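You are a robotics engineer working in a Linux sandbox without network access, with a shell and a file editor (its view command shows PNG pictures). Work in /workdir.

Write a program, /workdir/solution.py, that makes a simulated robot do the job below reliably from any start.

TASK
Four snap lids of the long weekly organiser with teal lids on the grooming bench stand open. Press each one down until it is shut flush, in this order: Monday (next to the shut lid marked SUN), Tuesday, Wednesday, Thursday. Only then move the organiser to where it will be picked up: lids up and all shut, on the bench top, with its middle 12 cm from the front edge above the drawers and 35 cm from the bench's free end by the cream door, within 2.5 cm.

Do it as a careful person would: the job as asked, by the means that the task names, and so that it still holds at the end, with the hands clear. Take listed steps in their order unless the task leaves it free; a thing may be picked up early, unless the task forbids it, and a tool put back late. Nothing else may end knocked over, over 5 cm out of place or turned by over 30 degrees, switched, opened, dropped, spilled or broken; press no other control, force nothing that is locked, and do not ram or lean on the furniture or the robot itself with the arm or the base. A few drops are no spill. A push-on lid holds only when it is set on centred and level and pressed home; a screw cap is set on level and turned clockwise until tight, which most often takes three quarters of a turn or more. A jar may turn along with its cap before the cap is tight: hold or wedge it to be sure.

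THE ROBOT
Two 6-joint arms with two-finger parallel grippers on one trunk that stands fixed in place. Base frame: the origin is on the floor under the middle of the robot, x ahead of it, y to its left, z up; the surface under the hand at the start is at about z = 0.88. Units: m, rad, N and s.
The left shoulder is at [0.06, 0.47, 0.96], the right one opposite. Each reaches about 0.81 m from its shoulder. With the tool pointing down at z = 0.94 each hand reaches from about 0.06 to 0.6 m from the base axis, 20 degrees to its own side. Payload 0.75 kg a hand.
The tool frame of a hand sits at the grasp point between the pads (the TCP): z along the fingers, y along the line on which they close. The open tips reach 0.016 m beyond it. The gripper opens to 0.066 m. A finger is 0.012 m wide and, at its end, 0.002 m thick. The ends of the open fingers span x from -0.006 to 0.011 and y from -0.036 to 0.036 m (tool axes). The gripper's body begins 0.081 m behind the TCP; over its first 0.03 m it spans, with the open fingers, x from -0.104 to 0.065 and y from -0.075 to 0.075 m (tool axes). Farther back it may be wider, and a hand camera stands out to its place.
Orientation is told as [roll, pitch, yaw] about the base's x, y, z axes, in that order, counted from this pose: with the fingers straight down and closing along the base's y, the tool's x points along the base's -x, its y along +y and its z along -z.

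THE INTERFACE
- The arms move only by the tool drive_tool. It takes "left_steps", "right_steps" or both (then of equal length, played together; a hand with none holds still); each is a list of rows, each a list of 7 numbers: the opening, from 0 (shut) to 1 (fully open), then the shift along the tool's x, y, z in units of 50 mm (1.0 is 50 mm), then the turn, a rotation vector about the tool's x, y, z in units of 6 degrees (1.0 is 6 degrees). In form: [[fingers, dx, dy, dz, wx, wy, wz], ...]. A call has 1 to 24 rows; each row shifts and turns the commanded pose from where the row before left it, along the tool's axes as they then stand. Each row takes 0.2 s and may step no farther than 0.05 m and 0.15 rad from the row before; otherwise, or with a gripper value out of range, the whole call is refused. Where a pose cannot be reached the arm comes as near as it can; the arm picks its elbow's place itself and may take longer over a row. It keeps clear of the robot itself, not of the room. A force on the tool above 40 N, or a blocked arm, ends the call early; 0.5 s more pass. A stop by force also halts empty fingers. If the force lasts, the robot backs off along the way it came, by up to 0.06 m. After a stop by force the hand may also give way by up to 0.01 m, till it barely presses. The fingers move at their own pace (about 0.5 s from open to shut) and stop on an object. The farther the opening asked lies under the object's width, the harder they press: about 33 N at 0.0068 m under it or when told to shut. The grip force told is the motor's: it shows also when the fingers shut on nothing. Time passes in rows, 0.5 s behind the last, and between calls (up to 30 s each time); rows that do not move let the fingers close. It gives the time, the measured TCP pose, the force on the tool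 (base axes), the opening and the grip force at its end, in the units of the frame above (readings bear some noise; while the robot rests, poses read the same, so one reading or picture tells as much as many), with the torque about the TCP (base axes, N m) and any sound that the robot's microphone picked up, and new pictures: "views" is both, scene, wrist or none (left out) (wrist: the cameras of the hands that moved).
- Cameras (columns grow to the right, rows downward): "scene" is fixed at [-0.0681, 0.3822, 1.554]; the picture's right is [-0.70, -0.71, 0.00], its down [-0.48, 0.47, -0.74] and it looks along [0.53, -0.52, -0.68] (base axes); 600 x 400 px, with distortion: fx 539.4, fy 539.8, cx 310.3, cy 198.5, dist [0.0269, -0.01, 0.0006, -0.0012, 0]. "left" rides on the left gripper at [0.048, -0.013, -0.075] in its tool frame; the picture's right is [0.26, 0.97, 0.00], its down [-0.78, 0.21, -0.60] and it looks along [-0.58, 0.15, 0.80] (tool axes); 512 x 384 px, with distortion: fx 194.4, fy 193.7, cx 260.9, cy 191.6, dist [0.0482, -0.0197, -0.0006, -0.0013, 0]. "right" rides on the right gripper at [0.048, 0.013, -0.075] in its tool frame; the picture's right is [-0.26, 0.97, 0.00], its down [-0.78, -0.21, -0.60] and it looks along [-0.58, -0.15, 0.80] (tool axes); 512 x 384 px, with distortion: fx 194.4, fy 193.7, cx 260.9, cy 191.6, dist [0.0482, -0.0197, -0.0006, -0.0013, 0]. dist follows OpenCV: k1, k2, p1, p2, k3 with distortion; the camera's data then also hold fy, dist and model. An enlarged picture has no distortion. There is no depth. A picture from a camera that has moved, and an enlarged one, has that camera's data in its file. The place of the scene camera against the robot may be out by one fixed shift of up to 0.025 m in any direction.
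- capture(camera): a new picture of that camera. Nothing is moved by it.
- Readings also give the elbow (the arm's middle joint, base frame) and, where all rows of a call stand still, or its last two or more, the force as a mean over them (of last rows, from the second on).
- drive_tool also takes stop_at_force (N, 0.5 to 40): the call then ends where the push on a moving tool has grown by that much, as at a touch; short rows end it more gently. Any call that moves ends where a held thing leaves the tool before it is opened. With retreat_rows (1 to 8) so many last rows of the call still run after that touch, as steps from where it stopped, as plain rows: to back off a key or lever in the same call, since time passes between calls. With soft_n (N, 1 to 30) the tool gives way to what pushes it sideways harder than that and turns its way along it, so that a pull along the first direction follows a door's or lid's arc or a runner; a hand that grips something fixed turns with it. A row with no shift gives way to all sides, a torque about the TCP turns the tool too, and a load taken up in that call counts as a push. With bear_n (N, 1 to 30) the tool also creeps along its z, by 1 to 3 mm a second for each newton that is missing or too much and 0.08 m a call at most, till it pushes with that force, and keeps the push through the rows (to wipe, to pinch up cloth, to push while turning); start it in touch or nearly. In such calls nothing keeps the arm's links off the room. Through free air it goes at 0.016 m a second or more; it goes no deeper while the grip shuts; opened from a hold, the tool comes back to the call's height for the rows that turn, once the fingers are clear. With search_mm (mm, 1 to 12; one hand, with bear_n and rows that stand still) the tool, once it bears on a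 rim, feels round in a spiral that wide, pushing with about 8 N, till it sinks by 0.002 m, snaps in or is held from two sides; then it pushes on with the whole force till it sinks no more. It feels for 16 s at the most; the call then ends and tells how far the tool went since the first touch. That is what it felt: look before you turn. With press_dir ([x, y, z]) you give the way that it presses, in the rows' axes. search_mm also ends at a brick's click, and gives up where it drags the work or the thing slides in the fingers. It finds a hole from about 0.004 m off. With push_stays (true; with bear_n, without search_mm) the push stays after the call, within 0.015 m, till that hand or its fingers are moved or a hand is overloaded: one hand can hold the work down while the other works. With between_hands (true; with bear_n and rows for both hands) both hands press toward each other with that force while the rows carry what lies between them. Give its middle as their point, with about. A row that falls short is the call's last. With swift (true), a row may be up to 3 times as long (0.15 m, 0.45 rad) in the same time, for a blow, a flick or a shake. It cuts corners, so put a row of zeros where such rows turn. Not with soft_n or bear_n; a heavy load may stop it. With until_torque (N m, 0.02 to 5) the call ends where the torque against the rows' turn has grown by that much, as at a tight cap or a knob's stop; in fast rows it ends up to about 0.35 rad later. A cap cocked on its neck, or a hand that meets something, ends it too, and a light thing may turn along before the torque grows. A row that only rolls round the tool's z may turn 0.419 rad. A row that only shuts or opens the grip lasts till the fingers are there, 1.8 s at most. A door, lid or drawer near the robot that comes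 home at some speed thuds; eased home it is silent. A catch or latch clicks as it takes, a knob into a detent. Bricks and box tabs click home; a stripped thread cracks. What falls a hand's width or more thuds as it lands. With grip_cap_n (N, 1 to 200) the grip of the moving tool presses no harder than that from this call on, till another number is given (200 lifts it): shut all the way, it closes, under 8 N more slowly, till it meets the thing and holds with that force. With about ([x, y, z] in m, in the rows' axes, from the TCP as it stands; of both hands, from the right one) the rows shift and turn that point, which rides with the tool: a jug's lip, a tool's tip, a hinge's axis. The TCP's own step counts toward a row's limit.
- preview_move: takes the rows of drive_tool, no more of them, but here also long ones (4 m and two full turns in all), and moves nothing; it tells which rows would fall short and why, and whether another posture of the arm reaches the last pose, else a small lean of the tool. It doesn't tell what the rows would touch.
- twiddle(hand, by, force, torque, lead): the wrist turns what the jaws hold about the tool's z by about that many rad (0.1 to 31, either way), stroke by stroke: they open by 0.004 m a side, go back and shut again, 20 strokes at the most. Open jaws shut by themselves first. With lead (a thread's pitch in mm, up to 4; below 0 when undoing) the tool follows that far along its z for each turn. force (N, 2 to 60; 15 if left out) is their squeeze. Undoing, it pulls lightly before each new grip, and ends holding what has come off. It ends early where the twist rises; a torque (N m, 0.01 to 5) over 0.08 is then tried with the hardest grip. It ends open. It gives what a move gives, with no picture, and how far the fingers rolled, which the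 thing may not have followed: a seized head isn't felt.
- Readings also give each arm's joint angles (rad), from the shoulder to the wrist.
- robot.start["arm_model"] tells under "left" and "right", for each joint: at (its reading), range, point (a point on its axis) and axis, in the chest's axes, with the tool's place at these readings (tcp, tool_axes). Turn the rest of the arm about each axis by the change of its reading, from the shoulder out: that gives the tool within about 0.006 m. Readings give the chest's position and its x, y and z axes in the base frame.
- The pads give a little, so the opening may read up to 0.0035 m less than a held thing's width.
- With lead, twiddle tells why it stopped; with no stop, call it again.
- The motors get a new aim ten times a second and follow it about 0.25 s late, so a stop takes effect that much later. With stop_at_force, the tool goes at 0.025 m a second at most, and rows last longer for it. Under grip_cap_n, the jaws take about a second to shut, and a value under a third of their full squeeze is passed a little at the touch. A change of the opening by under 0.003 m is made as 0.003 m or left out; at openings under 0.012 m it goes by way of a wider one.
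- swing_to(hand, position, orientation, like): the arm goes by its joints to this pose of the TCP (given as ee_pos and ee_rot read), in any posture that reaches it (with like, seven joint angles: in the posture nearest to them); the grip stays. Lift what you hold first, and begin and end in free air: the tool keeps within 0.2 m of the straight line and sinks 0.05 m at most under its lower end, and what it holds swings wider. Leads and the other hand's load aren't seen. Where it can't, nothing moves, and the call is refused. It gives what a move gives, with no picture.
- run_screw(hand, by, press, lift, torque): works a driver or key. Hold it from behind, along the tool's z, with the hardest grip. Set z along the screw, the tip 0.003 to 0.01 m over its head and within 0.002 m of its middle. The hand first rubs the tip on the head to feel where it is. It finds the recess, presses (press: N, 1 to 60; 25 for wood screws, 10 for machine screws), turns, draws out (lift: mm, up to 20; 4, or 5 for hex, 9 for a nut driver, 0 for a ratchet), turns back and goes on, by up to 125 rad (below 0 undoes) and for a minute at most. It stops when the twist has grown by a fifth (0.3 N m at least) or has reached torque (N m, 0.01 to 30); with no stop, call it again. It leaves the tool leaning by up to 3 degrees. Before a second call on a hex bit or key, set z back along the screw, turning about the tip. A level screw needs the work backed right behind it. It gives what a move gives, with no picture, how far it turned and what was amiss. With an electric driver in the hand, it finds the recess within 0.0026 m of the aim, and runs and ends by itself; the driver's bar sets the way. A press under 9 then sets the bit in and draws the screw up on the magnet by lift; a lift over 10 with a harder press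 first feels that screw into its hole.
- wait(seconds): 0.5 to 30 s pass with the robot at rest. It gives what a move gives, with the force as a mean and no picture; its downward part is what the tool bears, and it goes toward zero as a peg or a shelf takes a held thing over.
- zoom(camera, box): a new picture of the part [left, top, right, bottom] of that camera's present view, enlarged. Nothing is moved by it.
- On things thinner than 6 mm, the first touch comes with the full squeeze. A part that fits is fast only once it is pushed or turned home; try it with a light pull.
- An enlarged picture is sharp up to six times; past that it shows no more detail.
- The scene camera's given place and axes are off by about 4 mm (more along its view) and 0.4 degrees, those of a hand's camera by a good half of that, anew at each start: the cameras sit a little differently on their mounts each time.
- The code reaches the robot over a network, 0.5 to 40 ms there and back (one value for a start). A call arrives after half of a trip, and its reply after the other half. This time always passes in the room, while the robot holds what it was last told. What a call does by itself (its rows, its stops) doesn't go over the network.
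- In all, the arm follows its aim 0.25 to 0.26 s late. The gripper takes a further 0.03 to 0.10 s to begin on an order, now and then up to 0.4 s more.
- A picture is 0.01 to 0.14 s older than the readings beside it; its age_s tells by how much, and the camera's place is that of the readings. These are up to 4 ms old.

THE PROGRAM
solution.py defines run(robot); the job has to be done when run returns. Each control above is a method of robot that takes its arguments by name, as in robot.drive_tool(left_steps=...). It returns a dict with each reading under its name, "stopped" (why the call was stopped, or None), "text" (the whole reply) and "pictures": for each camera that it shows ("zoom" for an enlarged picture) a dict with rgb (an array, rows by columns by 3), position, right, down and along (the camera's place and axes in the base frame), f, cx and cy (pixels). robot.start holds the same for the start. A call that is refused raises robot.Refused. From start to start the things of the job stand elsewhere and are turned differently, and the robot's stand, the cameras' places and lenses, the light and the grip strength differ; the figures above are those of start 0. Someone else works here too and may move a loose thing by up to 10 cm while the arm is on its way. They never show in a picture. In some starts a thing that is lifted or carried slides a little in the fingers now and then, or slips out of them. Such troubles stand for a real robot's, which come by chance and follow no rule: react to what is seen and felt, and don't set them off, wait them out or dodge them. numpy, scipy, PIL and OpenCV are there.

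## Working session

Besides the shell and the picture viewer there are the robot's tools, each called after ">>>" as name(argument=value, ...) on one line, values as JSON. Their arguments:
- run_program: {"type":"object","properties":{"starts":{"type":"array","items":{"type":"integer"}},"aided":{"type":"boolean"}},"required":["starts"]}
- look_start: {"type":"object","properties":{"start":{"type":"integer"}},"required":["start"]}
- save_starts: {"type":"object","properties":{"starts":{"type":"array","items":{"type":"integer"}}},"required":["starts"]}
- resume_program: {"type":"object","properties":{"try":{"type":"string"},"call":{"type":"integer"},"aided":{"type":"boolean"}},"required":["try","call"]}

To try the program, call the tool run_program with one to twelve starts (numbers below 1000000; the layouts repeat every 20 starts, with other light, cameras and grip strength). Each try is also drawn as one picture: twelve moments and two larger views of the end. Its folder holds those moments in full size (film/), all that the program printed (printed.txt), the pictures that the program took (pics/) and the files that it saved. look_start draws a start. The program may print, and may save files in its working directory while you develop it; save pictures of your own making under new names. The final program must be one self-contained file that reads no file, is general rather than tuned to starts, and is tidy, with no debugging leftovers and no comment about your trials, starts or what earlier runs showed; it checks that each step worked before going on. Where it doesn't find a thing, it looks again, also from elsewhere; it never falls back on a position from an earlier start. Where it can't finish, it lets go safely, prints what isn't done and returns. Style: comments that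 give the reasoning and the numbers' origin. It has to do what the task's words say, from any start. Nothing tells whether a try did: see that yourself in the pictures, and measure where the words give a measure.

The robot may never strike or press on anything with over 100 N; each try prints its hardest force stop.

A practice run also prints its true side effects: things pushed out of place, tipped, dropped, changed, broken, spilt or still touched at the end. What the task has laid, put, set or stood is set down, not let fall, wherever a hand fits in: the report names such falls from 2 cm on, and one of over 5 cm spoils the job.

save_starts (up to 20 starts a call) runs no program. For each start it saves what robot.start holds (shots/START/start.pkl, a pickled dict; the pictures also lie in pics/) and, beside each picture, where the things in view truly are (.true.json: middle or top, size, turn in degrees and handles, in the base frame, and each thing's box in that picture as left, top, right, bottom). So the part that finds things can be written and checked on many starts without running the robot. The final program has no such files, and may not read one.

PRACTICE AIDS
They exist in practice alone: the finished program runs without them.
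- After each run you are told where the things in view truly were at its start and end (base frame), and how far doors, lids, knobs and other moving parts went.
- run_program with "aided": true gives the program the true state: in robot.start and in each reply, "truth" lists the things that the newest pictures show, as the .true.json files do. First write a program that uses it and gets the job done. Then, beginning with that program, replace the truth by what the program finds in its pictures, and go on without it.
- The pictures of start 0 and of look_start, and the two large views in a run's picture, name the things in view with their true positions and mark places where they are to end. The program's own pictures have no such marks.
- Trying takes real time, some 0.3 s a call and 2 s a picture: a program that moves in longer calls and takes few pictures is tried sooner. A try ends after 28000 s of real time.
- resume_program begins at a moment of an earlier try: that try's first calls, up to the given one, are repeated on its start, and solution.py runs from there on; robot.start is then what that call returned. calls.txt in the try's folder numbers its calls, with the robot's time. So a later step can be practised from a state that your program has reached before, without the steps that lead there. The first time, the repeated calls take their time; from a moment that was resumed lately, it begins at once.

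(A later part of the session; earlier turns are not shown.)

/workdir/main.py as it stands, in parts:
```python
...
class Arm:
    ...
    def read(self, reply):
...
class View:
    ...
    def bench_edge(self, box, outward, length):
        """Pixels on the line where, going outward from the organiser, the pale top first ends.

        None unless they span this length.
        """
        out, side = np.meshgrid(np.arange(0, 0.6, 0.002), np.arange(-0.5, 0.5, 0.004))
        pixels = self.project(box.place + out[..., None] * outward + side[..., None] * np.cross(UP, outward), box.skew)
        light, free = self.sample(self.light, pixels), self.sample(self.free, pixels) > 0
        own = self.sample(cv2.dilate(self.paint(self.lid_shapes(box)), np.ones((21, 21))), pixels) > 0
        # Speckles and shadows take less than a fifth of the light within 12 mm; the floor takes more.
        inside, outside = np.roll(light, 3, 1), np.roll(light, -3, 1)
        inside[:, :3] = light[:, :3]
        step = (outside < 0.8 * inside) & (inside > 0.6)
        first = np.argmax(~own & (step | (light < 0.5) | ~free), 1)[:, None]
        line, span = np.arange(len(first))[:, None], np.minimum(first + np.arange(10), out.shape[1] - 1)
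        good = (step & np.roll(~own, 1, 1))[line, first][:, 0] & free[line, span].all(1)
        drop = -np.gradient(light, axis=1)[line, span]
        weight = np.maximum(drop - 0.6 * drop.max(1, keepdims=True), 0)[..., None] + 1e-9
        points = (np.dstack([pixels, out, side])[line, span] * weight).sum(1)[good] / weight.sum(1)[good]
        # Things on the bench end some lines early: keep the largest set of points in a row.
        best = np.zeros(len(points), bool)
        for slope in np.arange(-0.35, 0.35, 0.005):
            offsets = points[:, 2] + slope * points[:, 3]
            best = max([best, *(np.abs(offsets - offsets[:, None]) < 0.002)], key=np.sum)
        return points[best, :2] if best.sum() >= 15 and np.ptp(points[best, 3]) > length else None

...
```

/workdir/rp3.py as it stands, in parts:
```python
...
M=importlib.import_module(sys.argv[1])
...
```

```bash
cd /workdir && cat dev.py rp3.py ov.py summ.py rep.py; ls; ls -d */ | head -50
```

```text
# ---- dev harness ----
import pickle as _pk
np.set_printoptions(linewidth=200,suppress=True)
_LOG=[]; _T={}
import builtins as _b
_F=open('dev.txt','w')
def print(*a):
    _b.print(*a,file=_F,flush=True)
    if not str(a[0]).startswith((' ','LOOK','GOAL')) and 'is shut' not in a[0]: _b.print(*a)

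def _tr(r):
    for x in r.get('truth') or []: _T[x['name']]=x
def _true():
    o=_T.get('pill organiser')
    if not o: return None
    return Organiser(np.array(o['centre'])-[0,0,0.011],np.radians(o['yaw']+90),np.radians([_T.get(f'pill organiser {d.lower()} lid',{}).get('now',0) for d in DAYS]))
def _cmp(b):
    t=_true()
    if b is None: return 'None'
    s=f"skew {np.degrees(b.skew).round(1)} lids {np.degrees(b.lids).round(1)}"
    if t: s=f"d {((b.place-t.place)*1e3).round(1)} {np.degrees(b.yaw-t.yaw):.1f} "+s+f" TRUE {t.place.round(3)} {np.degrees(t.yaw):.0f} tilt {_T['pill organiser']['tilt']} {np.degrees(t.lids).round(1)[1:5]}"
    else: s=f"{b.place.round(3)} {np.degrees(b.yaw):.1f} "+s
    return s
_read=Arm.read
def _rd(s,r):
    _read(s,r); _tr(r); _LOG.append((s.side,r,s.skew.copy()))
    ex=[l for l in r['text'].split('\n') if not l.startswith(('left_','right_','chest','time_s','left joints','right joints','pictures','stops so far'))]
    if ex or r['stopped']: print('      !',r['time_s'],r['stopped'],ex,s.force)
Arm.read=_rd
_mv=Arm.move
def _m(s,tips,rot,**k):
    ok=_mv(s,tips,rot,**k); print(f"    mv {s.side[0]} t{s.reply['time_s']} {np.atleast_2d(tips)[-1].round(3)} err {((s.tip-np.atleast_2d(tips)[-1])*1e3).round(1)} F {s.force} op {s.opening}",'' if ok else 'FAIL')
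    if s.holding() and s.tip[2]<0.93 and _T:
        r=s.robot.capture(camera=s.side); _tr(r); o=_T['pill organiser']
        print('      HELD',o['centre'],'yaw',o['yaw'],'tilt',o['tilt'],'tip',s.tip.round(4),'sun',_T.get('pill organiser sunday lid',{}).get('centre'),'sat',_T.get('pill organiser saturday lid',{}).get('centre'))
    return ok
Arm.move=_m
_lk=Job.look
def _l(s,arm,tip,rot,*a,**k):
    v=_lk(s,arm,tip,rot,*a,**k); print(f"LOOK {arm.side[0]} t{arm.reply['time_s']} lean {np.degrees(np.arccos(-rot[2,2])):.0f}",_cmp(s.box),'' if v else 'SEARCHED'); return v
Job.look=_l
_rf=View.refine
def _r(s,box,lid_sd,tilt_sd=None):
    b=_rf(s,box,lid_sd,tilt_sd)
    if tilt_sd: print('  NEAR',b and ((b.place-box.place)*1e3).round(1),'|',_cmp(b)[:30])
    return b
View.refine=_r
_pr=Job.press
def _p(s,arm,c):
    t0=arm.tip; n=len(_LOG); _pr(s,arm,c); print('  PRESS steps',len(_LOG)-n,'F',arm.force,'drift',((arm.tip-t0)*1e3).round(1),'click',arm.clicks>c,'tip',((arm.tip-s.box.place)*1e3).round(1))
Job.press=_p
_fg=Job.find_goal
def _f(s):
    g=_fg(s); print('GOAL',g[0].round(4),np.degrees(g[1]).round(1),'rel',((g[0]-s.box.place)*1e3).round(1)[:2]); return g
Job.find_goal=_f
_ng=Arm.nudge
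def _n(s,sh):
    ok=_ng(s,sh); print('      nudge',s.tip.round(4),s.force); return ok
Arm.nudge=_n
_bc=View.bench_corner
def _c(s,box):
    c=_bc(s,box); print('  CORNER',c and (c[1].round(3),np.degrees(c[2]).round(1),np.degrees(c[0].skew).round(1)),[(lambda e:0 if e is None else len(e))(s.bench_edge(box,o,l)) for o,l in zip(np.array([[-1,0,0],[0,1,0]]),(.16,.07))]); return c
View.bench_corner=_c
_run=run
def run(robot):
    try: _run(robot)
    finally:
        if _T:
            _tr(robot.capture(camera='scene')); t=_true(); print(' END',t.place.round(3),np.degrees(t.yaw).round(),np.degrees(t.lids).round(1))
        _pk.dump([(a,{k:v for k,v in r.items() if k!='pictures'},c) for a,r,c in _LOG],open('log.pkl','wb'))
import pickle,glob,json,re,numpy as np,types,sys,importlib
from scipy.spatial.transform import Rotation
from multiprocessing import Pool
import rep
M=importlib.import_module(sys.argv[1])
def looks(pattern,test):
    for d in sorted(sum([glob.glob('runs/'+p) for p in pattern.split(',')],[])):
        n=int(d.split('start')[1]); L=pickle.load(open(d+'/log.pkl','rb')); txt=open(d+'/dev.txt').read().split('\n')
        P={s:[(p,json.load(open(p[:-4]+'.json'))) for p in sorted(glob.glob(d+f'/pics/*_{s}.png'))] for s in ('left','right')}
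        for l in txt:
            m=re.match(r'LOOK (\w) t(\S+) lean (\d+) d \[(.*?)\] (\S+) skew \[(.*?)\].*TRUE \[(.*?)\] (\S+) tilt \d+ \[(.*?)\]',l)
            if not m or 'SEARCHED' in l: continue
            side='left' if m[1]=='l' else 'right'
            _,r,sk=[e for e in L if e[1]['time_s']==float(m[2])][0]
            R=Rotation.from_euler('xyz',r[side+'_ee_rot']).as_matrix()@M.DOWN; tcp=np.array(r[side+'_ee_pos'])
            cam=tcp+R@[.048,.013 if side=='right' else -.013,-.075]
            p,j=min(P[side],key=lambda e:np.linalg.norm(e[1]['position']-cam))
            if not test(j): continue
            sk=np.r_[sk[:2],np.radians(rep.vec(m[6]))[2]]
            arm=types.SimpleNamespace(tip=tcp+R@M.TIP,tcp_now=tcp,rot_read=R,opening=r[side+'_opening'],skew=sk)
            yield p,n,arm,rep.vec(m[7]),float(m[8]),np.r_[0,rep.vec(m[9]),0,0]
def one(a):
    (p,n,arm,true,yaw,lids),bleed,gaps=a
    M.BLEED=bleed; M.GAPS=False
    v=M.View(rep.pic(p),arm); box=v.find(M.Organiser(true,np.radians(yaw),np.zeros(7)))
    if box and gaps:
        M.GAPS=True; box=v.refine(box,0.003) 
    if not box: return [np.nan]*6
    c=v.bench_corner(box)
    if not c: return [np.nan]*6
    gt=np.r_[np.array(rep.T[n%20])+[-.21,.03],.88]; g=c[1]+M.about('z',c[2])@[.12,-.35,0]
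    return [*(((g-c[0].place)-(gt-true))[:2]*1e3),np.degrees(box.skew[1]-c[0].skew[1]),np.degrees(box.skew[0]-c[0].skew[0]),(c[1][2]-.88)*1e3,np.degrees(c[2])]
if __name__=='__main__':
    S=list(looks(sys.argv[2],lambda j:j['position'][2]>1.09 and j['along'][2]<-0.95)); print(len(S))
    res={}
    with Pool() as pool:
        for cfg in eval(sys.argv[3]):
            R=np.array(pool.map(one,[(s,*cfg) for s in S])); res[cfg]=R
            print(cfg,'fail',np.isnan(R[:,0]).sum(),'mean',np.nanmean(R,0).round(1),'sd',np.nanstd(R,0).round(1),'max',np.nanmax(np.abs(R),0).round(1))
    for i,s in enumerate(S):
        if any(not np.abs(R[i,:2]).max()<6 for R in res.values()): print(s[0][5:],*[R[i,:2].round() for R in res.values()])
import sys,numpy as np,cv2
sys.argv=['x','main']+sys.argv[1:]
import rp3,rep,main as M
from PIL import Image
ims=[]
for p,n,arm,true,yaw,lids in rp3.looks(sys.argv[2],lambda j:j['position'][2]>1.09 and j['along'][2]<-0.95):
    if not any(k in p for k in sys.argv[3].split(',')): continue
    v=M.View(rep.pic(p),arm); box=v.find(M.Organiser(true,np.radians(yaw),np.zeros(7)))
    im=rep.pic(p)['rgb'].copy(); im[v.free==0]=im[v.free==0]//2+np.uint8([100,0,0])
    for o in np.array([[-1,0,0],[0,1,0]]):
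        e=v.bench_edge(box,o,0)
        for q in ([] if e is None else e): cv2.circle(im,tuple(q.round().astype(int).tolist()),1,(255,0,255))
    ims.append(im); print(p)
while len(ims)%3: ims.append(ims[0]*0)
Image.fromarray(np.vstack([np.hstack(ims[i:i+3]) for i in range(0,len(ims),3)])).save('v.png')
import sys,re,glob,numpy as np
T={0:(.58,-.13),1:(.63,-.18),2:(.58,-.18),3:(.58,-.23),4:(.58,-.18),5:(.58,-.18),6:(.63,-.23),7:(.63,-.18),8:(.58,-.23),9:(.58,-.28),10:(.63,-.23),11:(.63,-.28),12:(.58,-.23),13:(.58,-.23),14:(.58,-.18),15:(.58,-.13),16:(.63,-.28),17:(.58,-.18),18:(.58,-.28),19:(.58,-.18)}
def vec(s): return np.array([float(x) for x in s.split()])
for d in sorted(glob.glob('runs/%s_start*'%sys.argv[1]),key=lambda d:int(d.split('start')[1])):
    n=int(d.split('start')[1]); g=np.array(T[n%20])+[-.21,.03]
    L=open(d+'/dev.txt').read().split('\n')
    true=None; out=[]; pr=[]; moved=[]
    for l in L:
        m=re.search(r'TRUE \[(.*?)\] (\S+)',l)
        if m:
            t=vec(m[1])
            if true is not None and np.linalg.norm(t-true)>0.02: moved.append(((t-true)[:2]*1e3).round().tolist()+[m[2]])
            true=t
        m=re.match(r'GOAL .* rel \[(.*?)\]',l)
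        if m and true is not None: out.append((vec(m[1])-(g-true[:2])*1e3).round().tolist())
        m=re.search(r'PRESS steps (\d+) F \[(.*?)\].*click (\w+)',l)
        if m: pr.append(f"{m[1]}/{vec(m[2])[2]:.0f}{'' if m[3]=='True' else 'X'}")
        m=re.match(r' END \[(.*?)\](.*)',l)
        if m: end=((vec(m[1])[:2]-g)*1e3).round(),m[2]
    print(n,'end',end[0],end[1][:6],'surveyerr',out,'press',pr,'moved',moved,'FAIL',sum('FAIL' in l for l in L),'SEARCH',sum('SEARCHED' in l for l in L),'nocorner',sum('CORNER None' in l for l in L),'looks',sum(l.startswith('LOOK') for l in L))
    for l in L:
        if l.strip().startswith('!') and "None ['heard: click']" not in l: print('     ',l.strip()[:220])
import pickle,glob,json,re,numpy as np,cv2,importlib,sys,types
from PIL import Image
from scipy.spatial.transform import Rotation
import main as M
T={0:(.58,-.13),1:(.63,-.18),2:(.58,-.18),3:(.58,-.23),4:(.58,-.18),5:(.58,-.18),6:(.63,-.23),7:(.63,-.18),8:(.58,-.23),9:(.58,-.28),10:(.63,-.23),11:(.63,-.28),12:(.58,-.23),13:(.58,-.23),14:(.58,-.18),15:(.58,-.13),16:(.63,-.28),17:(.58,-.18),18:(.58,-.28),19:(.58,-.18)}
def pic(path):
    j=json.load(open(path[:-4]+'.json')); j['rgb']=np.array(Image.open(path).convert('RGB')); return j
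def vec(s): return np.array([float(x) for x in s.split()])
def surveys(pattern):
    """yield name, n, view, box (as estimated), true box place, scene picture"""
    for d in sorted(glob.glob('runs/'+pattern)):
        n=int(d.split('start')[1]); L=pickle.load(open(d+'/log.pkl','rb')); txt=open(d+'/dev.txt').read().split('\n')
        P=[(p,json.load(open(p[:-4]+'.json'))) for p in sorted(glob.glob(d+'/pics/*_right.png'))]
        for i,l in enumerate(txt):
            if not l.startswith('GOAL'): continue
            m=re.match(r'LOOK r t(\S+) lean \d+ d \[(.*?)\] (\S+) skew \[(.*?)\].*TRUE \[(.*?)\] (\S+)',txt[i-1])
            side,r,_=[e for e in L if e[1]['time_s']==float(m[1])][0]
            R=Rotation.from_euler('xyz',r['right_ee_rot']).as_matrix()@M.DOWN; tcp=np.array(r['right_ee_pos'])
            cam=tcp+R@[.048,.013,-.075]
            p=min(P,key=lambda e:np.linalg.norm(e[1]['position']-cam))[0]
            arm=types.SimpleNamespace(tip=tcp+R@M.TIP,tcp_now=tcp,rot_read=R,opening=r['right_opening'],skew=np.radians(vec(m[4])))
            true=vec(m[5]); box=M.Organiser(true+vec(m[2])/1e3,np.radians(float(m[6])+float(m[3])),np.zeros(7),arm.skew)
            v=M.View(pic(p),arm); box=v.refine(box,0.003) or box
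            yield p,n,v,box,true,np.r_[np.array(T[n%20])+[-.33,.38],.88]
if __name__=='__main__':
    ims=[]
    for p,n,v,box,true,corner in surveys(sys.argv[1]):
        import time; t0=time.time(); c=v.bench_corner(box); dt=time.time()-t0
        E=[v.bench_edge(box,o) for o in np.array([[-1,0,0],[0,1,0]])]
        if c is None: print(p,'None',list(map(len,E))); err=np.array([99,99])
        else:
            g=c[1]+M.about('z',c[2])@[.12,-.35,0]; gt=corner+[.12,-.35,0]
            err=((g-c[0].place)-(gt-true))[:2]*1e3; print(p[5:],'rel',err.round(),'abs',((g-gt)*1e3).round(),np.degrees(c[2]).round(1),'skew',np.degrees(box.skew[:2]).round(1),np.degrees(c[0].skew[:2]).round(1),list(map(len,E)),round(dt,1))
        if np.abs(err).max()>float(sys.argv[2]):
            im=pic(p)['rgb'].copy(); im[v.free==0]=im[v.free==0]//2+np.uint8([100,0,0])
            for e in E:
                for q in e: cv2.circle(im,tuple(q.round().astype(int).tolist()),1,(255,0,255))
            ims.append(im)
    ims=ims[:6]
    while len(ims)%3: ims.append(ims[0]*0)
    if ims: Image.fromarray(np.vstack([np.hstack(ims[i:i+3]) for i in range(0,len(ims),3)])).save('v.png')
an1.py
an2.py
dev.py
exp.py
exp1.py
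exp2.py
exp3.py
exp4.py
exp5.py
geo.py
lib0.py
lib1.py
main.py
movers.py
ov.py
pics
rep.py
rp2.py
rp3.py
runs
sc.py
shots
solution.py
start0
summ.py
t1.py
t2.py
t3.py
v.png
vis.py
pics/
runs/
shots/
start0/
```

```bash
cd /workdir && nproc && cp main.py main_a.py && python - <<'E'
s=open('main.py').read()
a=s.replace("first + np.arange(10), out.shape[1] - 1)","first + np.arange(BLEED), out.shape[1] - 1)")
a=a.replace("drop = -np.gradient(light, axis=1)[line, span]","drop = -np.gradient(np.maximum(light, CLIP * inside[line, first]), axis=1)[line, span]")
a=a.replace("M.GAPS","")
open('mx.py','w').write(a+"\nCLIP=0\nBLEED=10\n")
r=open('rp3.py').read()
r=r.replace("M.BLEED=bleed; M.GAPS=False","M.BLEED=bleed; M.CLIP=gaps; gaps=0")
open('rp4.py','w').write(r)
E
ls runs | sed 's/_start.*//' | sort | uniq -c; OMP_NUM_THREADS=1 timeout 570 python rp4.py mx '009_*,010_*,011_*,012_*' '[(10,0),(7,0),(6,0),(10,0.65),(8,0.6)]'
```

```text
2
      1 002
      1 003
      1 004
      1 005
      1 006
      1 007
      1 008
      1 009
      3 010
      8 011
     10 012
      1 013Traceback (most recent call last):
  File "/workdir/rp4.py", line 34, in <module>
    S=list(looks(sys.argv[2],lambda j:j['position'][2]>1.09 and j['along'][2]<-0.95)); print(len(S))
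  File "/workdir/rp4.py", line 8, in looks
    n=int(d.split('start')[1]); L=pickle.load(open(d+'/log.pkl','rb')); txt=open(d+'/dev.txt').read().split('\n')
                                                                            ~~~~^^^^^^^^^^^^^^
FileNotFoundError: [Errno 2] No such file or directory: 'runs/009_start0/dev.txt'
```

```bash
cd /workdir && OMP_NUM_THREADS=1 timeout 570 python rp4.py mx '010_*,011_*,012_*' '[(10,0),(7,0),(6,0),(10,0.65),(8,0.6)]'
```

```text
Traceback (most recent call last):
  File "/workdir/rp4.py", line 34, in <module>
    S=list(looks(sys.argv[2],lambda j:j['position'][2]>1.09 and j['along'][2]<-0.95)); print(len(S))
  File "/workdir/rp4.py", line 8, in looks
    n=int(d.split('start')[1]); L=pickle.load(open(d+'/log.pkl','rb')); txt=open(d+'/dev.txt').read().split('\n')
                                                                            ~~~~^^^^^^^^^^^^^^
FileNotFoundError: [Errno 2] No such file or directory: 'runs/010_start0/dev.txt'
```

```bash
cd /workdir && OMP_NUM_THREADS=1 timeout 570 python rp4.py mx '011_*,012_*' '[(10,0),(7,0),(6,0),(10,0.65),(8,0.6)]'
```

```text
58
(10, 0) fail 14 mean [ 0.9  0.5 -0.2  0.2 -6.1  0.6] sd [3.8 2.7 1.8 0.5 5.2 0.7] max [12.4  7.2  4.   1.6 14.2  3.1]
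(7, 0) fail 11 mean [ 1.3  0.8 -0.3  0.1 -6.   0.6] sd [2.  2.5 1.6 0.5 5.2 0.4] max [ 5.3  7.2  3.5  1.6 14.2  1.5]
(6, 0) fail 11 mean [ 1.3  0.8 -0.3  0.1 -6.   0.6] sd [2.1 2.6 1.6 0.5 5.2 0.4] max [ 5.3  7.2  3.5  1.6 14.2  1.5]
(10, 0.65) fail 13 mean [ 2.1  0.2 -0.5  0.1 -6.3  0.6] sd [1.7 2.3 1.6 0.5 5.1 0.4] max [ 6.5  7.8  3.6  1.6 14.5  1.5]
(8, 0.6) fail 11 mean [ 1.9  0.6 -0.4  0.1 -6.2  0.6] sd [1.8 2.5 1.6 0.5 5.2 0.4] max [ 6.4  7.6  3.6  1.5 14.4  1.5]
011_start12/pics/107_right.png [-0.  7.] [1. 5.] [0. 4.] [1. 4.] [1. 4.]
011_start2/pics/114_right.png [nan nan] [1. 6.] [1. 6.] [nan nan] [1. 5.]
011_start4/pics/072_right.png [nan nan] [nan nan] [nan nan] [nan nan] [nan nan]
011_start4/pics/103_right.png [nan nan] [nan nan] [nan nan] [nan nan] [nan nan]
011_start4/pics/133_right.png [nan nan] [nan nan] [nan nan] [nan nan] [nan nan]
011_start4/pics/162_right.png [nan nan] [nan nan] [nan nan] [nan nan] [nan nan]
011_start4/pics/191_right.png [nan nan] [nan nan] [nan nan] [nan nan] [nan nan]
011_start4/pics/219_right.png [nan nan] [nan nan] [nan nan] [nan nan] [nan nan]
011_start4/pics/247_right.png [ 1. -5.] [ 1. -5.] [ 1. -5.] [ 1. -6.] [ 1. -6.]
011_start7/pics/122_right.png [nan nan] [2. 6.] [2. 6.] [nan nan] [2. 5.]
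012_start14/pics/085_right.png [11. -2.] [5. 1.] [5. 0.] [ 6. -0.] [5. 0.]
012_start14/pics/087_right.png [nan nan] [nan nan] [nan nan] [nan nan] [nan nan]
012_start15/pics/080_right.png [ 8. -2.] [4. 1.] [4. 1.] [4. 0.] [4. 0.]
012_start17/pics/080_right.png [-8.  2.] [3. 1.] [3. 1.] [3. 1.] [3. 1.]
012_start17/pics/082_right.png [nan nan] [nan nan] [nan nan] [nan nan] [nan nan]
012_start19/pics/085_right.png [ 8. -1.] [3. 0.] [3. 0.] [ 4. -0.] [4. 0.]
012_start19/pics/087_right.png [nan nan] [nan nan] [nan nan] [nan nan] [nan nan]
012_start24/pics/117_right.png [ 0. -7.] [ 0. -7.] [ 0. -7.] [ 1. -8.] [ 1. -8.]
012_start28/pics/085_right.png [nan nan] [ 4. -1.] [ 4. -1.] [2. 1.] [3. 0.]
012_start28/pics/087_right.png [ 5. -0.] [ 5. -0.] [ 5. -0.] [ 7. -0.] [ 6. -0.]
012_start28/pics/126_right.png [nan nan] [nan nan] [nan nan] [nan nan] [nan nan]
012_start28/pics/128_right.png [nan nan] [nan nan] [nan nan] [nan nan] [nan nan]
012_start29/pics/066_right.png [-12.   6.] [3. 2.] [3. 2.] [3. 2.] [3. 2.]
```

```bash
cd /workdir && python - <<'E'
s=open('main.py').read()
old="""        line, span = np.arange(len(first))[:, None], np.minimum(first + np.arange(10), out.shape[1] - 1)
"""
new="""        # The edge is the steepest fall within the next 12 mm; a darker thing may follow right behind it.
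        line, span = np.arange(len(first))[:, None], np.minimum(first + np.arange(7), out.shape[1] - 1)
"""
assert old in s
s=s.replace(old,new)
open('main.py','w').write(s)
E
rm mx.py main_a.py; cat main.py dev.py > solution.py
```

```text
(no output)
```

>>> run_program(starts=[108,209,314,424,537,650], aided=true)

```text
start 108: the program ran to its end; ended at 181 s after 135 calls; force stops 0; side effects: none; picture: runs/014_start108/film.png
truly, at the start (base frame, m): pill organiser monday lid middle [0.439, 0.032, 0.928], turned to 75.0 degrees (shut 0.0, open 120.0); pill organiser middle [0.422, -0.032, 0.891], turned -90.0 degrees; grooming bench top [0.55, -1.068, 0.88], turned 180.0 degrees; pill organiser saturday lid middle [0.419, -0.128, 0.904], turned to -0.0 degrees (shut 0.0, open 120.0); pill organiser friday lid middle [0.419, -0.096, 0.904], turned to -0.0 degrees (shut 0.0, open 120.0); toothbrush head middle [0.616, -0.116, 1.073], turned -90.0 degrees; battery tester test button middle [0.556, -0.252, 0.899], slid to -0.0 (shut 0.0, open 0.003); electric toothbrush button middle [0.603, -0.116, 0.978], slid to -0.0 (shut 0.0, open 0.003); pill organiser sunday lid middle [0.419, 0.064, 0.904], turned to -0.0 degrees (shut 0.0, open 120.0); battery tester middle [0.58, -0.23, 0.894], turned -90.0 degrees; white aa cell middle [0.55, -0.332, 0.887], turned -175.0 degrees; electric toothbrush middle [0.62, -0.116, 0.966], turned -90.0 degrees; green aa cell middle [0.55, -0.358, 0.887], turned -178.0 degrees; night guard middle [0.555, -0.03, 0.886], turned -160.0 degrees; white aa cell middle [0.55, -0.384, 0.887], turned 179.0 degrees; dental drawer middle [0.445, -0.155, 0.752], slid to 0.0 (shut 0.0, open 0.39)
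truly, at the end (base frame, m): pill organiser monday lid middle [0.367, -0.15, 0.904], turned to -0.0 degrees (shut 0.0, open 120.0); pill organiser tuesday lid middle [0.367, -0.182, 0.904], turned to -0.0 degrees (shut 0.0, open 120.0); pill organiser wednesday lid middle [0.366, -0.214, 0.904], turned to -0.0 degrees (shut 0.0, open 120.0); pill organiser thursday lid middle [0.366, -0.246, 0.904], turned to -0.0 degrees (shut 0.0, open 120.0); pill organiser middle [0.369, -0.214, 0.891], turned -91.0 degrees; grooming bench top [0.55, -1.068, 0.88], turned 180.0 degrees; pill organiser saturday lid middle [0.365, -0.31, 0.904], turned to -0.0 degrees (shut 0.0, open 120.0); pill organiser friday lid middle [0.365, -0.278, 0.904], turned to -0.0 degrees (shut 0.0, open 120.0); yellow wax tablet middle [0.55, -0.54, 0.886], turned 180.0 degrees; pink wax tablet middle [0.55, -0.59, 0.886], turned 180.0 degrees; green aa cell middle [0.55, -0.41, 0.887], turned 176.0 degrees; yellow wax tablet middle [0.55, -0.64, 0.886], turned 180.0 degrees; white aa cell middle [0.55, -0.384, 0.887], turned 179.0 degrees; green aa cell middle [0.55, -0.358, 0.887], turned -178.0 degrees; white aa cell middle [0.55, -0.332, 0.887], turned -175.0 degrees; gel pot cap middle [0.54, -0.75, 0.898], turned -90.0 degrees
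truly, parts that move: pill organiser monday lid turns from 0 (shut) to 120 (open) degrees: 75 at the start, -0 to 75 on the way, -0 at the end; pill organiser saturday lid turns from 0 (shut) to 120 (open) degrees: -0 at the start, -0 to -0 on the way, -0 at the end; pill organiser friday lid turns from 0 (shut) to 120 (open) degrees: -0 at the start, -0 to -0 on the way, -0 at the end; battery tester test button slides from 0 (shut) to 3 (open) mm: -0 at the start, -0 to -0 on the way, -0 at the end; electric toothbrush button slides from 0 (shut) to 3 (open) mm: -0 at the start, -0 to -0 on the way, -0 at the end; pill organiser sunday lid turns from 0 (shut) to 120 (open) degrees: -0 at the start, -0 to -0 on the way, -0 at the end; dental drawer slides from 0 (shut) to 390 (open) mm: 0 at the start, 0 to 0 on the way, 0 at the end; wax warmer dial turns from 0 (shut) to 180 (open) degrees: 0 at the start, 0 to 0 on the way, 0 at the end
the organiser stands 1 mm from its place, all lids shut

start 209: the program ran to its end; ended at 123 s after 92 calls; force stops 0; side effects: none; picture: runs/014_start209/film.png
truly, at the start (base frame, m): pill organiser monday lid middle [0.443, -0.11, 0.928], turned to 75.0 degrees (shut 0.0, open 120.0); pill organiser tuesday lid middle [0.443, -0.142, 0.928], turned to 75.0 degrees (shut 0.0, open 120.0); pill organiser wednesday lid middle [0.443, -0.174, 0.928], turned to 75.0 degrees (shut 0.0, open 120.0); pill organiser thursday lid middle [0.443, -0.206, 0.928], turned to 75.0 degrees (shut 0.0, open 120.0); pill organiser middle [0.426, -0.174, 0.891], turned -90.0 degrees; pill organiser sunday lid middle [0.423, -0.078, 0.904], turned to -0.0 degrees (shut 0.0, open 120.0); pill organiser saturday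 lid middle [0.423, -0.27, 0.904], turned to -0.0 degrees (shut 0.0, open 120.0); pill organiser friday lid middle [0.423, -0.238, 0.904], turned to -0.0 degrees (shut 0.0, open 120.0); battery tester test button middle [0.556, -0.302, 0.899], slid to -0.0 (shut 0.0, open 0.003); white aa cell middle [0.55, -0.382, 0.887], turned -175.0 degrees; green aa cell middle [0.55, -0.408, 0.887], turned -178.0 degrees; white aa cell middle [0.55, -0.434, 0.887], turned 179.0 degrees; green aa cell middle [0.55, -0.46, 0.887], turned 176.0 degrees; battery tester middle [0.58, -0.28, 0.894], turned -90.0 degrees; night guard middle [0.555, -0.12, 0.886], turned -160.0 degrees; tester bay spring middle [0.604, -0.255, 0.904], slid to -0.0 (shut 0.0, open 0.003)
truly, at the end (base frame, m): pill organiser monday lid middle [0.369, -0.186, 0.904], turned to -0.0 degrees (shut 0.0, open 120.0); pill organiser tuesday lid middle [0.369, -0.218, 0.904], turned to -0.0 degrees (shut 0.0, open 120.0); pill organiser wednesday lid middle [0.369, -0.25, 0.904], turned to -0.0 degrees (shut 0.0, open 120.0); pill organiser thursday lid middle [0.369, -0.282, 0.904], turned to -0.0 degrees (shut 0.0, open 120.0); pill organiser middle [0.372, -0.25, 0.891], turned -90.0 degrees; pill organiser saturday lid middle [0.37, -0.346, 0.904], turned to -0.0 degrees (shut 0.0, open 120.0); pill organiser friday lid middle [0.37, -0.314, 0.904], turned to -0.0 degrees (shut 0.0, open 120.0); green aa cell middle [0.55, -0.46, 0.887], turned 176.0 degrees; yellow wax tablet middle [0.55, -0.59, 0.886], turned -180.0 degrees; white aa cell middle [0.55, -0.434, 0.887], turned 179.0 degrees; green aa cell middle [0.55, -0.408, 0.887], turned -178.0 degrees; pink wax tablet middle [0.55, -0.64, 0.886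], turned -180.0 degrees; white aa cell middle [0.55, -0.382, 0.887], turned -175.0 degrees; yellow wax tablet middle [0.55, -0.69, 0.886], turned -180.0 degrees; battery tester test button middle [0.556, -0.302, 0.899], slid to -0.0 (shut 0.0, open 0.003); wax warmer dial middle [0.648, -0.622, 0.916], turned to 0.0 degrees (shut 0.0, open 180.0)
truly, parts that move: pill organiser monday lid turns from 0 (shut) to 120 (open) degrees: 75 at the start, -0 to 75 on the way, -0 at the end; pill organiser tuesday lid turns from 0 (shut) to 120 (open) degrees: 75 at the start, 0 to 75 on the way, -0 at the end; pill organiser wednesday lid turns from 0 (shut) to 120 (open) degrees: 75 at the start, -0 to 75 on the way, -0 at the end; pill organiser thursday lid turns from 0 (shut) to 120 (open) degrees: 75 at the start, -0 to 75 on the way, -0 at the end; pill organiser sunday lid turns from 0 (shut) to 120 (open) degrees: -0 at the start, -0 to -0 on the way, -0 at the end; pill organiser saturday lid turns from 0 (shut) to 120 (open) degrees: -0 at the start, -0 to -0 on the way, -0 at the end; pill organiser friday lid turns from 0 (shut) to 120 (open) degrees: -0 at the start, -0 to -0 on the way, -0 at the end; battery tester test button slides from 0 (shut) to 3 (open) mm: -0 at the start, -0 to -0 on the way, -0 at the end
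the organiser stands 7 mm from its place, all lids shut

start 314: the program ran to its end; ended at 134 s after 99 calls; force stops 0; side effects: none; picture: runs/014_start314/film.png
truly, at the start (base frame, m): pill organiser monday lid middle [0.422, 0.064, 0.928], turned to 75.0 degrees (shut 0.0, open 120.0); pill organiser tuesday lid middle [0.422, 0.032, 0.928], turned to 75.0 degrees (shut 0.0, open 120.0); pill organiser wednesday lid middle [0.422, 0.0, 0.928], turned to 75.0 degrees (shut 0.0, open 120.0); pill organiser thursday lid middle [0.422, -0.032, 0.928], turned to 75.0 degrees (shut 0.0, open 120.0); pill organiser middle [0.405, 0.0, 0.891], turned -90.0 degrees; pill organiser saturday lid middle [0.402, -0.096, 0.904], turned to -0.0 degrees (shut 0.0, open 120.0); pill organiser friday lid middle [0.402, -0.064, 0.904], turned to -0.0 degrees (shut 0.0, open 120.0); pill organiser sunday lid middle [0.402, 0.096, 0.904], turned to -0.0 degrees (shut 0.0, open 120.0); battery tester test button middle [0.556, -0.202, 0.899], slid to -0.0 (shut 0.0, open 0.003); electric toothbrush button middle [0.603, -0.07, 0.978], slid to -0.0 (shut 0.0, open 0.003); toothbrush head middle [0.616, -0.07, 1.073], turned -90.0 degrees; battery tester middle [0.58, -0.18, 0.894], turned -90.0 degrees; white aa cell middle [0.55, -0.282, 0.887], turned -175.0 degrees; electric toothbrush middle [0.62, -0.07, 0.966], turned -90.0 degrees; green aa cell middle [0.55, -0.308, 0.887], turned -178.0 degrees; dental drawer middle [0.445, -0.104, 0.752], slid to 0.0 (shut 0.0, open 0.39)
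truly, at the end (base frame, m): pill organiser monday lid middle [0.374, -0.083, 0.904], turned to -0.0 degrees (shut 0.0, open 120.0); pill organiser tuesday lid middle [0.373, -0.115, 0.904], turned to -0.0 degrees (shut 0.0, open 120.0); pill organiser wednesday lid middle [0.373, -0.147, 0.904], turned to -0.0 degrees (shut 0.0, open 120.0); pill organiser thursday lid middle [0.372, -0.179, 0.904], turned to -0.0 degrees (shut 0.0, open 120.0); pill organiser middle [0.376, -0.147, 0.891], turned -91.0 degrees; yellow wax tablet middle [0.55, -0.49, 0.886], turned -180.0 degrees; pink wax tablet middle [0.55, -0.54, 0.886], turned -180.0 degrees; pill organiser saturday lid middle [0.371, -0.243, 0.904], turned to -0.0 degrees (shut 0.0, open 120.0); yellow wax tablet middle [0.55, -0.59, 0.886], turned -180.0 degrees; pill organiser friday lid middle [0.372, -0.211, 0.904], turned to -0.0 degrees (shut 0.0, open 120.0); gel pot cap middle [0.54, -0.7, 0.898], turned -90.0 degrees; green aa cell middle [0.55, -0.36, 0.887], turned 176.0 degrees; red gel pot middle [0.54, -0.7, 0.89], turned -90.0 degrees; white aa cell middle [0.55, -0.334, 0.887], turned 179.0 degrees; green aa cell middle [0.55, -0.308, 0.887], turned -178.0 degrees; wax warmer dial middle [0.648, -0.522, 0.916], turned to 0.0 degrees (shut 0.0, open 180.0)
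truly, parts that move: pill organiser monday lid turns from 0 (shut) to 120 (open) degrees: 75 at the start, -0 to 75 on the way, -0 at the end; pill organiser tuesday lid turns from 0 (shut) to 120 (open) degrees: 75 at the start, -0 to 75 on the way, -0 at the end; pill organiser wednesday lid turns from 0 (shut) to 120 (open) degrees: 75 at the start, -0 to 75 on the way, -0 at the end; pill organiser thursday lid turns from 0 (shut) to 120 (open) degrees: 75 at the start, 0 to 75 on the way, -0 at the end; pill organiser saturday lid turns from 0 (shut) to 120 (open) degrees: -0 at the start, -0 to -0 on the way, -0 at the end; pill organiser friday lid turns from 0 (shut) to 120 (open) degrees: -0 at the start, -0 to -0 on the way, -0 at the end; pill organiser sunday lid turns from 0 (shut) to 120 (open) degrees: -0 at the start, -0 to -0 on the way, -0 at the end; battery tester test button slides from 0 (shut) to 3 (open) mm: -0 at the start, -0 to -0 on the way, -0 at the end
the organiser stands 10 mm from its place, all lids shut

start 424: the program ran to its end; ended at 135 s after 94 calls; force stops 0; side effects: none; picture: runs/014_start424/film.png
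truly, at the start (base frame, m): pill organiser monday lid middle [0.428, 0.033, 0.928], turned to 75.0 degrees (shut 0.0, open 120.0); pill organiser tuesday lid middle [0.428, 0.001, 0.928], turned to 75.0 degrees (shut 0.0, open 120.0); pill organiser wednesday lid middle [0.428, -0.031, 0.928], turned to 75.0 degrees (shut 0.0, open 120.0); pill organiser thursday lid middle [0.428, -0.063, 0.928], turned to 75.0 degrees (shut 0.0, open 120.0); pill organiser middle [0.411, -0.031, 0.891], turned -90.0 degrees; pill organiser saturday lid middle [0.408, -0.127, 0.904], turned to -0.0 degrees (shut 0.0, open 120.0); pill organiser friday lid middle [0.408, -0.095, 0.904], turned to -0.0 degrees (shut 0.0, open 120.0); pill organiser sunday lid middle [0.408, 0.065, 0.904], turned to -0.0 degrees (shut 0.0, open 120.0); battery tester test button middle [0.556, -0.202, 0.899], slid to -0.0 (shut 0.0, open 0.003); electric toothbrush button middle [0.603, -0.068, 0.978], slid to -0.0 (shut 0.0, open 0.003); toothbrush head middle [0.616, -0.068, 1.073], turned -90.0 degrees; battery tester middle [0.58, -0.18, 0.894], turned -90.0 degrees; white aa cell middle [0.55, -0.282, 0.887], turned -175.0 degrees; electric toothbrush middle [0.62, -0.068, 0.966], turned -90.0 degrees; night guard middle [0.555, 0.018, 0.886], turned -160.0 degrees; green aa cell middle [0.55, -0.308, 0.887], turned -178.0 degrees
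truly, at the end (base frame, m): pill organiser monday lid middle [0.365, -0.089, 0.904], turned to -0.0 degrees (shut 0.0, open 120.0); pill organiser tuesday lid middle [0.364, -0.121, 0.904], turned to -0.0 degrees (shut 0.0, open 120.0); pill organiser wednesday lid middle [0.363, -0.153, 0.904], turned to -0.0 degrees (shut 0.0, open 120.0); pill organiser thursday lid middle [0.362, -0.185, 0.904], turned to -0.0 degrees (shut 0.0, open 120.0); pill organiser middle [0.366, -0.153, 0.891], turned -92.0 degrees; pink wax tablet middle [0.55, -0.54, 0.886], turned 180.0 degrees; yellow wax tablet middle [0.55, -0.49, 0.886], turned 180.0 degrees; pill organiser saturday lid middle [0.36, -0.249, 0.904], turned to -0.0 degrees (shut 0.0, open 120.0); yellow wax tablet middle [0.55, -0.59, 0.886], turned 180.0 degrees; pill organiser friday lid middle [0.361, -0.217, 0.904], turned to -0.0 degrees (shut 0.0, open 120.0); gel pot cap middle [0.54, -0.7, 0.898], turned -90.0 degrees; green aa cell middle [0.55, -0.36, 0.887], turned 176.0 degrees; red gel pot middle [0.54, -0.7, 0.89], turned -90.0 degrees; white aa cell middle [0.55, -0.334, 0.887], turned 179.0 degrees; green aa cell middle [0.55, -0.308, 0.887], turned -178.0 degrees; wax warmer dial middle [0.648, -0.522, 0.916], turned to 0.0 degrees (shut 0.0, open 180.0)
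truly, parts that move: pill organiser monday lid turns from 0 (shut) to 120 (open) degrees: 75 at the start, -0 to 75 on the way, -0 at the end; pill organiser tuesday lid turns from 0 (shut) to 120 (open) degrees: 75 at the start, -0 to 75 on the way, -0 at the end; pill organiser wednesday lid turns from 0 (shut) to 120 (open) degrees: 75 at the start, -0 to 75 on the way, -0 at the end; pill organiser thursday lid turns from 0 (shut) to 120 (open) degrees: 75 at the start, -0 to 75 on the way, -0 at the end; pill organiser saturday lid turns from 0 (shut) to 120 (open) degrees: -0 at the start, -0 to -0 on the way, -0 at the end; pill organiser friday lid turns from 0 (shut) to 120 (open) degrees: -0 at the start, -0 to -0 on the way, -0 at the end; pill organiser sunday lid turns from 0 (shut) to 120 (open) degrees: -0 at the start, -0 to -0 on the way, -0 at the end; battery tester test button slides from 0 (shut) to 3 (open) mm: -0 at the start, -0 to -0 on the way, -0 at the end
the organiser stands 11 mm from its place, all lids shut

start 537: the program ran to its end; ended at 136 s after 103 calls; force stops 0; side effects: none; picture: runs/014_start537/film.png
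truly, at the start (base frame, m): pill organiser monday lid middle [0.426, 0.023, 0.928], turned to 75.0 degrees (shut 0.0, open 120.0); pill organiser tuesday lid middle [0.426, -0.009, 0.928], turned to 75.0 degrees (shut 0.0, open 120.0); pill organiser wednesday lid middle [0.426, -0.041, 0.928], turned to 75.0 degrees (shut 0.0, open 120.0); pill organiser thursday lid middle [0.426, -0.073, 0.928], turned to 75.0 degrees (shut 0.0, open 120.0); pill organiser middle [0.409, -0.041, 0.891], turned -90.0 degrees; pill organiser sunday lid middle [0.406, 0.055, 0.904], turned to -0.0 degrees (shut 0.0, open 120.0); pill organiser saturday lid middle [0.406, -0.137, 0.904], turned to -0.0 degrees (shut 0.0, open 120.0); pill organiser friday lid middle [0.406, -0.105, 0.904], turned to -0.0 degrees (shut 0.0, open 120.0); toothbrush head middle [0.616, -0.087, 1.073], turned -90.0 degrees; battery tester test button middle [0.556, -0.202, 0.899], slid to -0.0 (shut 0.0, open 0.003); electric toothbrush button middle [0.603, -0.087, 0.978], slid to -0.0 (shut 0.0, open 0.003); night guard middle [0.555, -0.001, 0.886], turned -160.0 degrees; white aa cell middle [0.55, -0.282, 0.887], turned -175.0 degrees; battery tester middle [0.58, -0.18, 0.894], turned -90.0 degrees; electric toothbrush middle [0.62, -0.087, 0.966], turned -90.0 degrees; green aa cell middle [0.55, -0.308, 0.887], turned -178.0 degrees
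truly, at the end (base frame, m): pill organiser monday lid middle [0.369, -0.087, 0.904], turned to -0.0 degrees (shut 0.0, open 120.0); pill organiser tuesday lid middle [0.369, -0.119, 0.904], turned to -0.0 degrees (shut 0.0, open 120.0); pill organiser wednesday lid middle [0.369, -0.151, 0.904], turned to -0.0 degrees (shut 0.0, open 120.0); pill organiser thursday lid middle [0.368, -0.183, 0.904], turned to -0.0 degrees (shut 0.0, open 120.0); pill organiser middle [0.372, -0.151, 0.891], turned -91.0 degrees; pink wax tablet middle [0.55, -0.54, 0.886], turned 180.0 degrees; yellow wax tablet middle [0.55, -0.49, 0.886], turned 180.0 degrees; yellow wax tablet middle [0.55, -0.59, 0.886], turned 180.0 degrees; pill organiser saturday lid middle [0.367, -0.247, 0.904], turned to -0.0 degrees (shut 0.0, open 120.0); gel pot cap middle [0.54, -0.7, 0.898], turned -90.0 degrees; pill organiser friday lid middle [0.368, -0.215, 0.904], turned to -0.0 degrees (shut 0.0, open 120.0); red gel pot middle [0.54, -0.7, 0.89], turned -90.0 degrees; green aa cell middle [0.55, -0.36, 0.887], turned 176.0 degrees; white aa cell middle [0.55, -0.334, 0.887], turned 179.0 degrees; green aa cell middle [0.55, -0.308, 0.887], turned -178.0 degrees; wax warmer dial middle [0.648, -0.522, 0.916], turned to 0.0 degrees (shut 0.0, open 180.0)
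truly, parts that move: pill organiser monday lid turns from 0 (shut) to 120 (open) degrees: 75 at the start, -0 to 75 on the way, -0 at the end; pill organiser tuesday lid turns from 0 (shut) to 120 (open) degrees: 75 at the start, -0 to 75 on the way, -0 at the end; pill organiser wednesday lid turns from 0 (shut) to 120 (open) degrees: 75 at the start, -0 to 75 on the way, -0 at the end; pill organiser thursday lid turns from 0 (shut) to 120 (open) degrees: 75 at the start, -0 to 75 on the way, -0 at the end; pill organiser sunday lid turns from 0 (shut) to 120 (open) degrees: -0 at the start, -0 to -0 on the way, -0 at the end; pill organiser saturday lid turns from 0 (shut) to 120 (open) degrees: -0 at the start, -0 to -0 on the way, -0 at the end; pill organiser friday lid turns from 0 (shut) to 120 (open) degrees: -0 at the start, -0 to -0 on the way, -0 at the end; battery tester test button slides from 0 (shut) to 3 (open) mm: -0 at the start, -0 to -0 on the way, -0 at the end
the organiser stands 6 mm from its place, all lids shut

start 650: the program ran to its end; ended at 122 s after 90 calls; force stops 0; side effects: none; picture: runs/014_start650/film.png
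truly, at the start (base frame, m): pill organiser monday lid middle [0.471, -0.044, 0.928], turned to 75.0 degrees (shut 0.0, open 120.0); pill organiser tuesday lid middle [0.471, -0.076, 0.928], turned to 75.0 degrees (shut 0.0, open 120.0); pill organiser wednesday lid middle [0.471, -0.108, 0.928], turned to 75.0 degrees (shut 0.0, open 120.0); pill organiser thursday lid middle [0.471, -0.14, 0.928], turned to 75.0 degrees (shut 0.0, open 120.0); pill organiser middle [0.454, -0.108, 0.891], turned -90.0 degrees; pill organiser saturday lid middle [0.451, -0.204, 0.904], turned to -0.0 degrees (shut 0.0, open 120.0); pill organiser friday lid middle [0.451, -0.172, 0.904], turned to -0.0 degrees (shut 0.0, open 120.0); pill organiser sunday lid middle [0.451, -0.012, 0.904], turned to -0.0 degrees (shut 0.0, open 120.0); battery tester test button middle [0.606, -0.252, 0.899], slid to -0.0 (shut 0.0, open 0.003); electric toothbrush button middle [0.653, -0.156, 0.978], slid to -0.0 (shut 0.0, open 0.003); toothbrush head middle [0.666, -0.156, 1.073], turned -90.0 degrees; white aa cell middle [0.6, -0.332, 0.887], turned -175.0 degrees; battery tester middle [0.63, -0.23, 0.894], turned -90.0 degrees; green aa cell middle [0.6, -0.358, 0.887], turned -178.0 degrees; night guard middle [0.605, -0.07, 0.886], turned -160.0 degrees; electric toothbrush middle [0.67, -0.156, 0.966], turned -90.0 degrees
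truly, at the end (base frame, m): pill organiser monday lid middle [0.423, -0.138, 0.904], turned to -0.0 degrees (shut 0.0, open 120.0); pill organiser tuesday lid middle [0.422, -0.17, 0.904], turned to -0.0 degrees (shut 0.0, open 120.0); pill organiser wednesday lid middle [0.422, -0.202, 0.904], turned to -0.0 degrees (shut 0.0, open 120.0); pill organiser thursday lid middle [0.422, -0.234, 0.904], turned to -0.0 degrees (shut 0.0, open 120.0); pill organiser middle [0.425, -0.202, 0.891], turned -91.0 degrees; pill organiser saturday lid middle [0.421, -0.298, 0.904], turned to -0.0 degrees (shut 0.0, open 120.0); pill organiser friday lid middle [0.421, -0.266, 0.904], turned to -0.0 degrees (shut 0.0, open 120.0); yellow wax tablet middle [0.6, -0.54, 0.886], turned 180.0 degrees; pink wax tablet middle [0.6, -0.59, 0.886], turned 180.0 degrees; green aa cell middle [0.6, -0.41, 0.887], turned 176.0 degrees; yellow wax tablet middle [0.6, -0.64, 0.886], turned 180.0 degrees; white aa cell middle [0.6, -0.384, 0.887], turned 179.0 degrees; green aa cell middle [0.6, -0.358, 0.887], turned -178.0 degrees; white aa cell middle [0.6, -0.332, 0.887], turned -175.0 degrees; gel pot cap middle [0.59, -0.75, 0.898], turned -90.0 degrees; red gel pot middle [0.59, -0.75, 0.89], turned -90.0 degrees
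truly, parts that move: pill organiser monday lid turns from 0 (shut) to 120 (open) degrees: 75 at the start, -0 to 75 on the way, -0 at the end; pill organiser tuesday lid turns from 0 (shut) to 120 (open) degrees: 75 at the start, 0 to 75 on the way, -0 at the end; pill organiser wednesday lid turns from 0 (shut) to 120 (open) degrees: 75 at the start, -0 to 75 on the way, -0 at the end; pill organiser thursday lid turns from 0 (shut) to 120 (open) degrees: 75 at the start, 0 to 75 on the way, -0 at the end; pill organiser saturday lid turns from 0 (shut) to 120 (open) degrees: -0 at the start, -0 to -0 on the way, -0 at the end; pill organiser friday lid turns from 0 (shut) to 120 (open) degrees: -0 at the start, -0 to -0 on the way, -0 at the end; pill organiser sunday lid turns from 0 (shut) to 120 (open) degrees: -0 at the start, -0 to -0 on the way, -0 at the end; battery tester test button slides from 0 (shut) to 3 (open) mm: -0 at the start, -0 to -0 on the way, -0 at the end
the organiser stands 6 mm from its place, all lids shut
```

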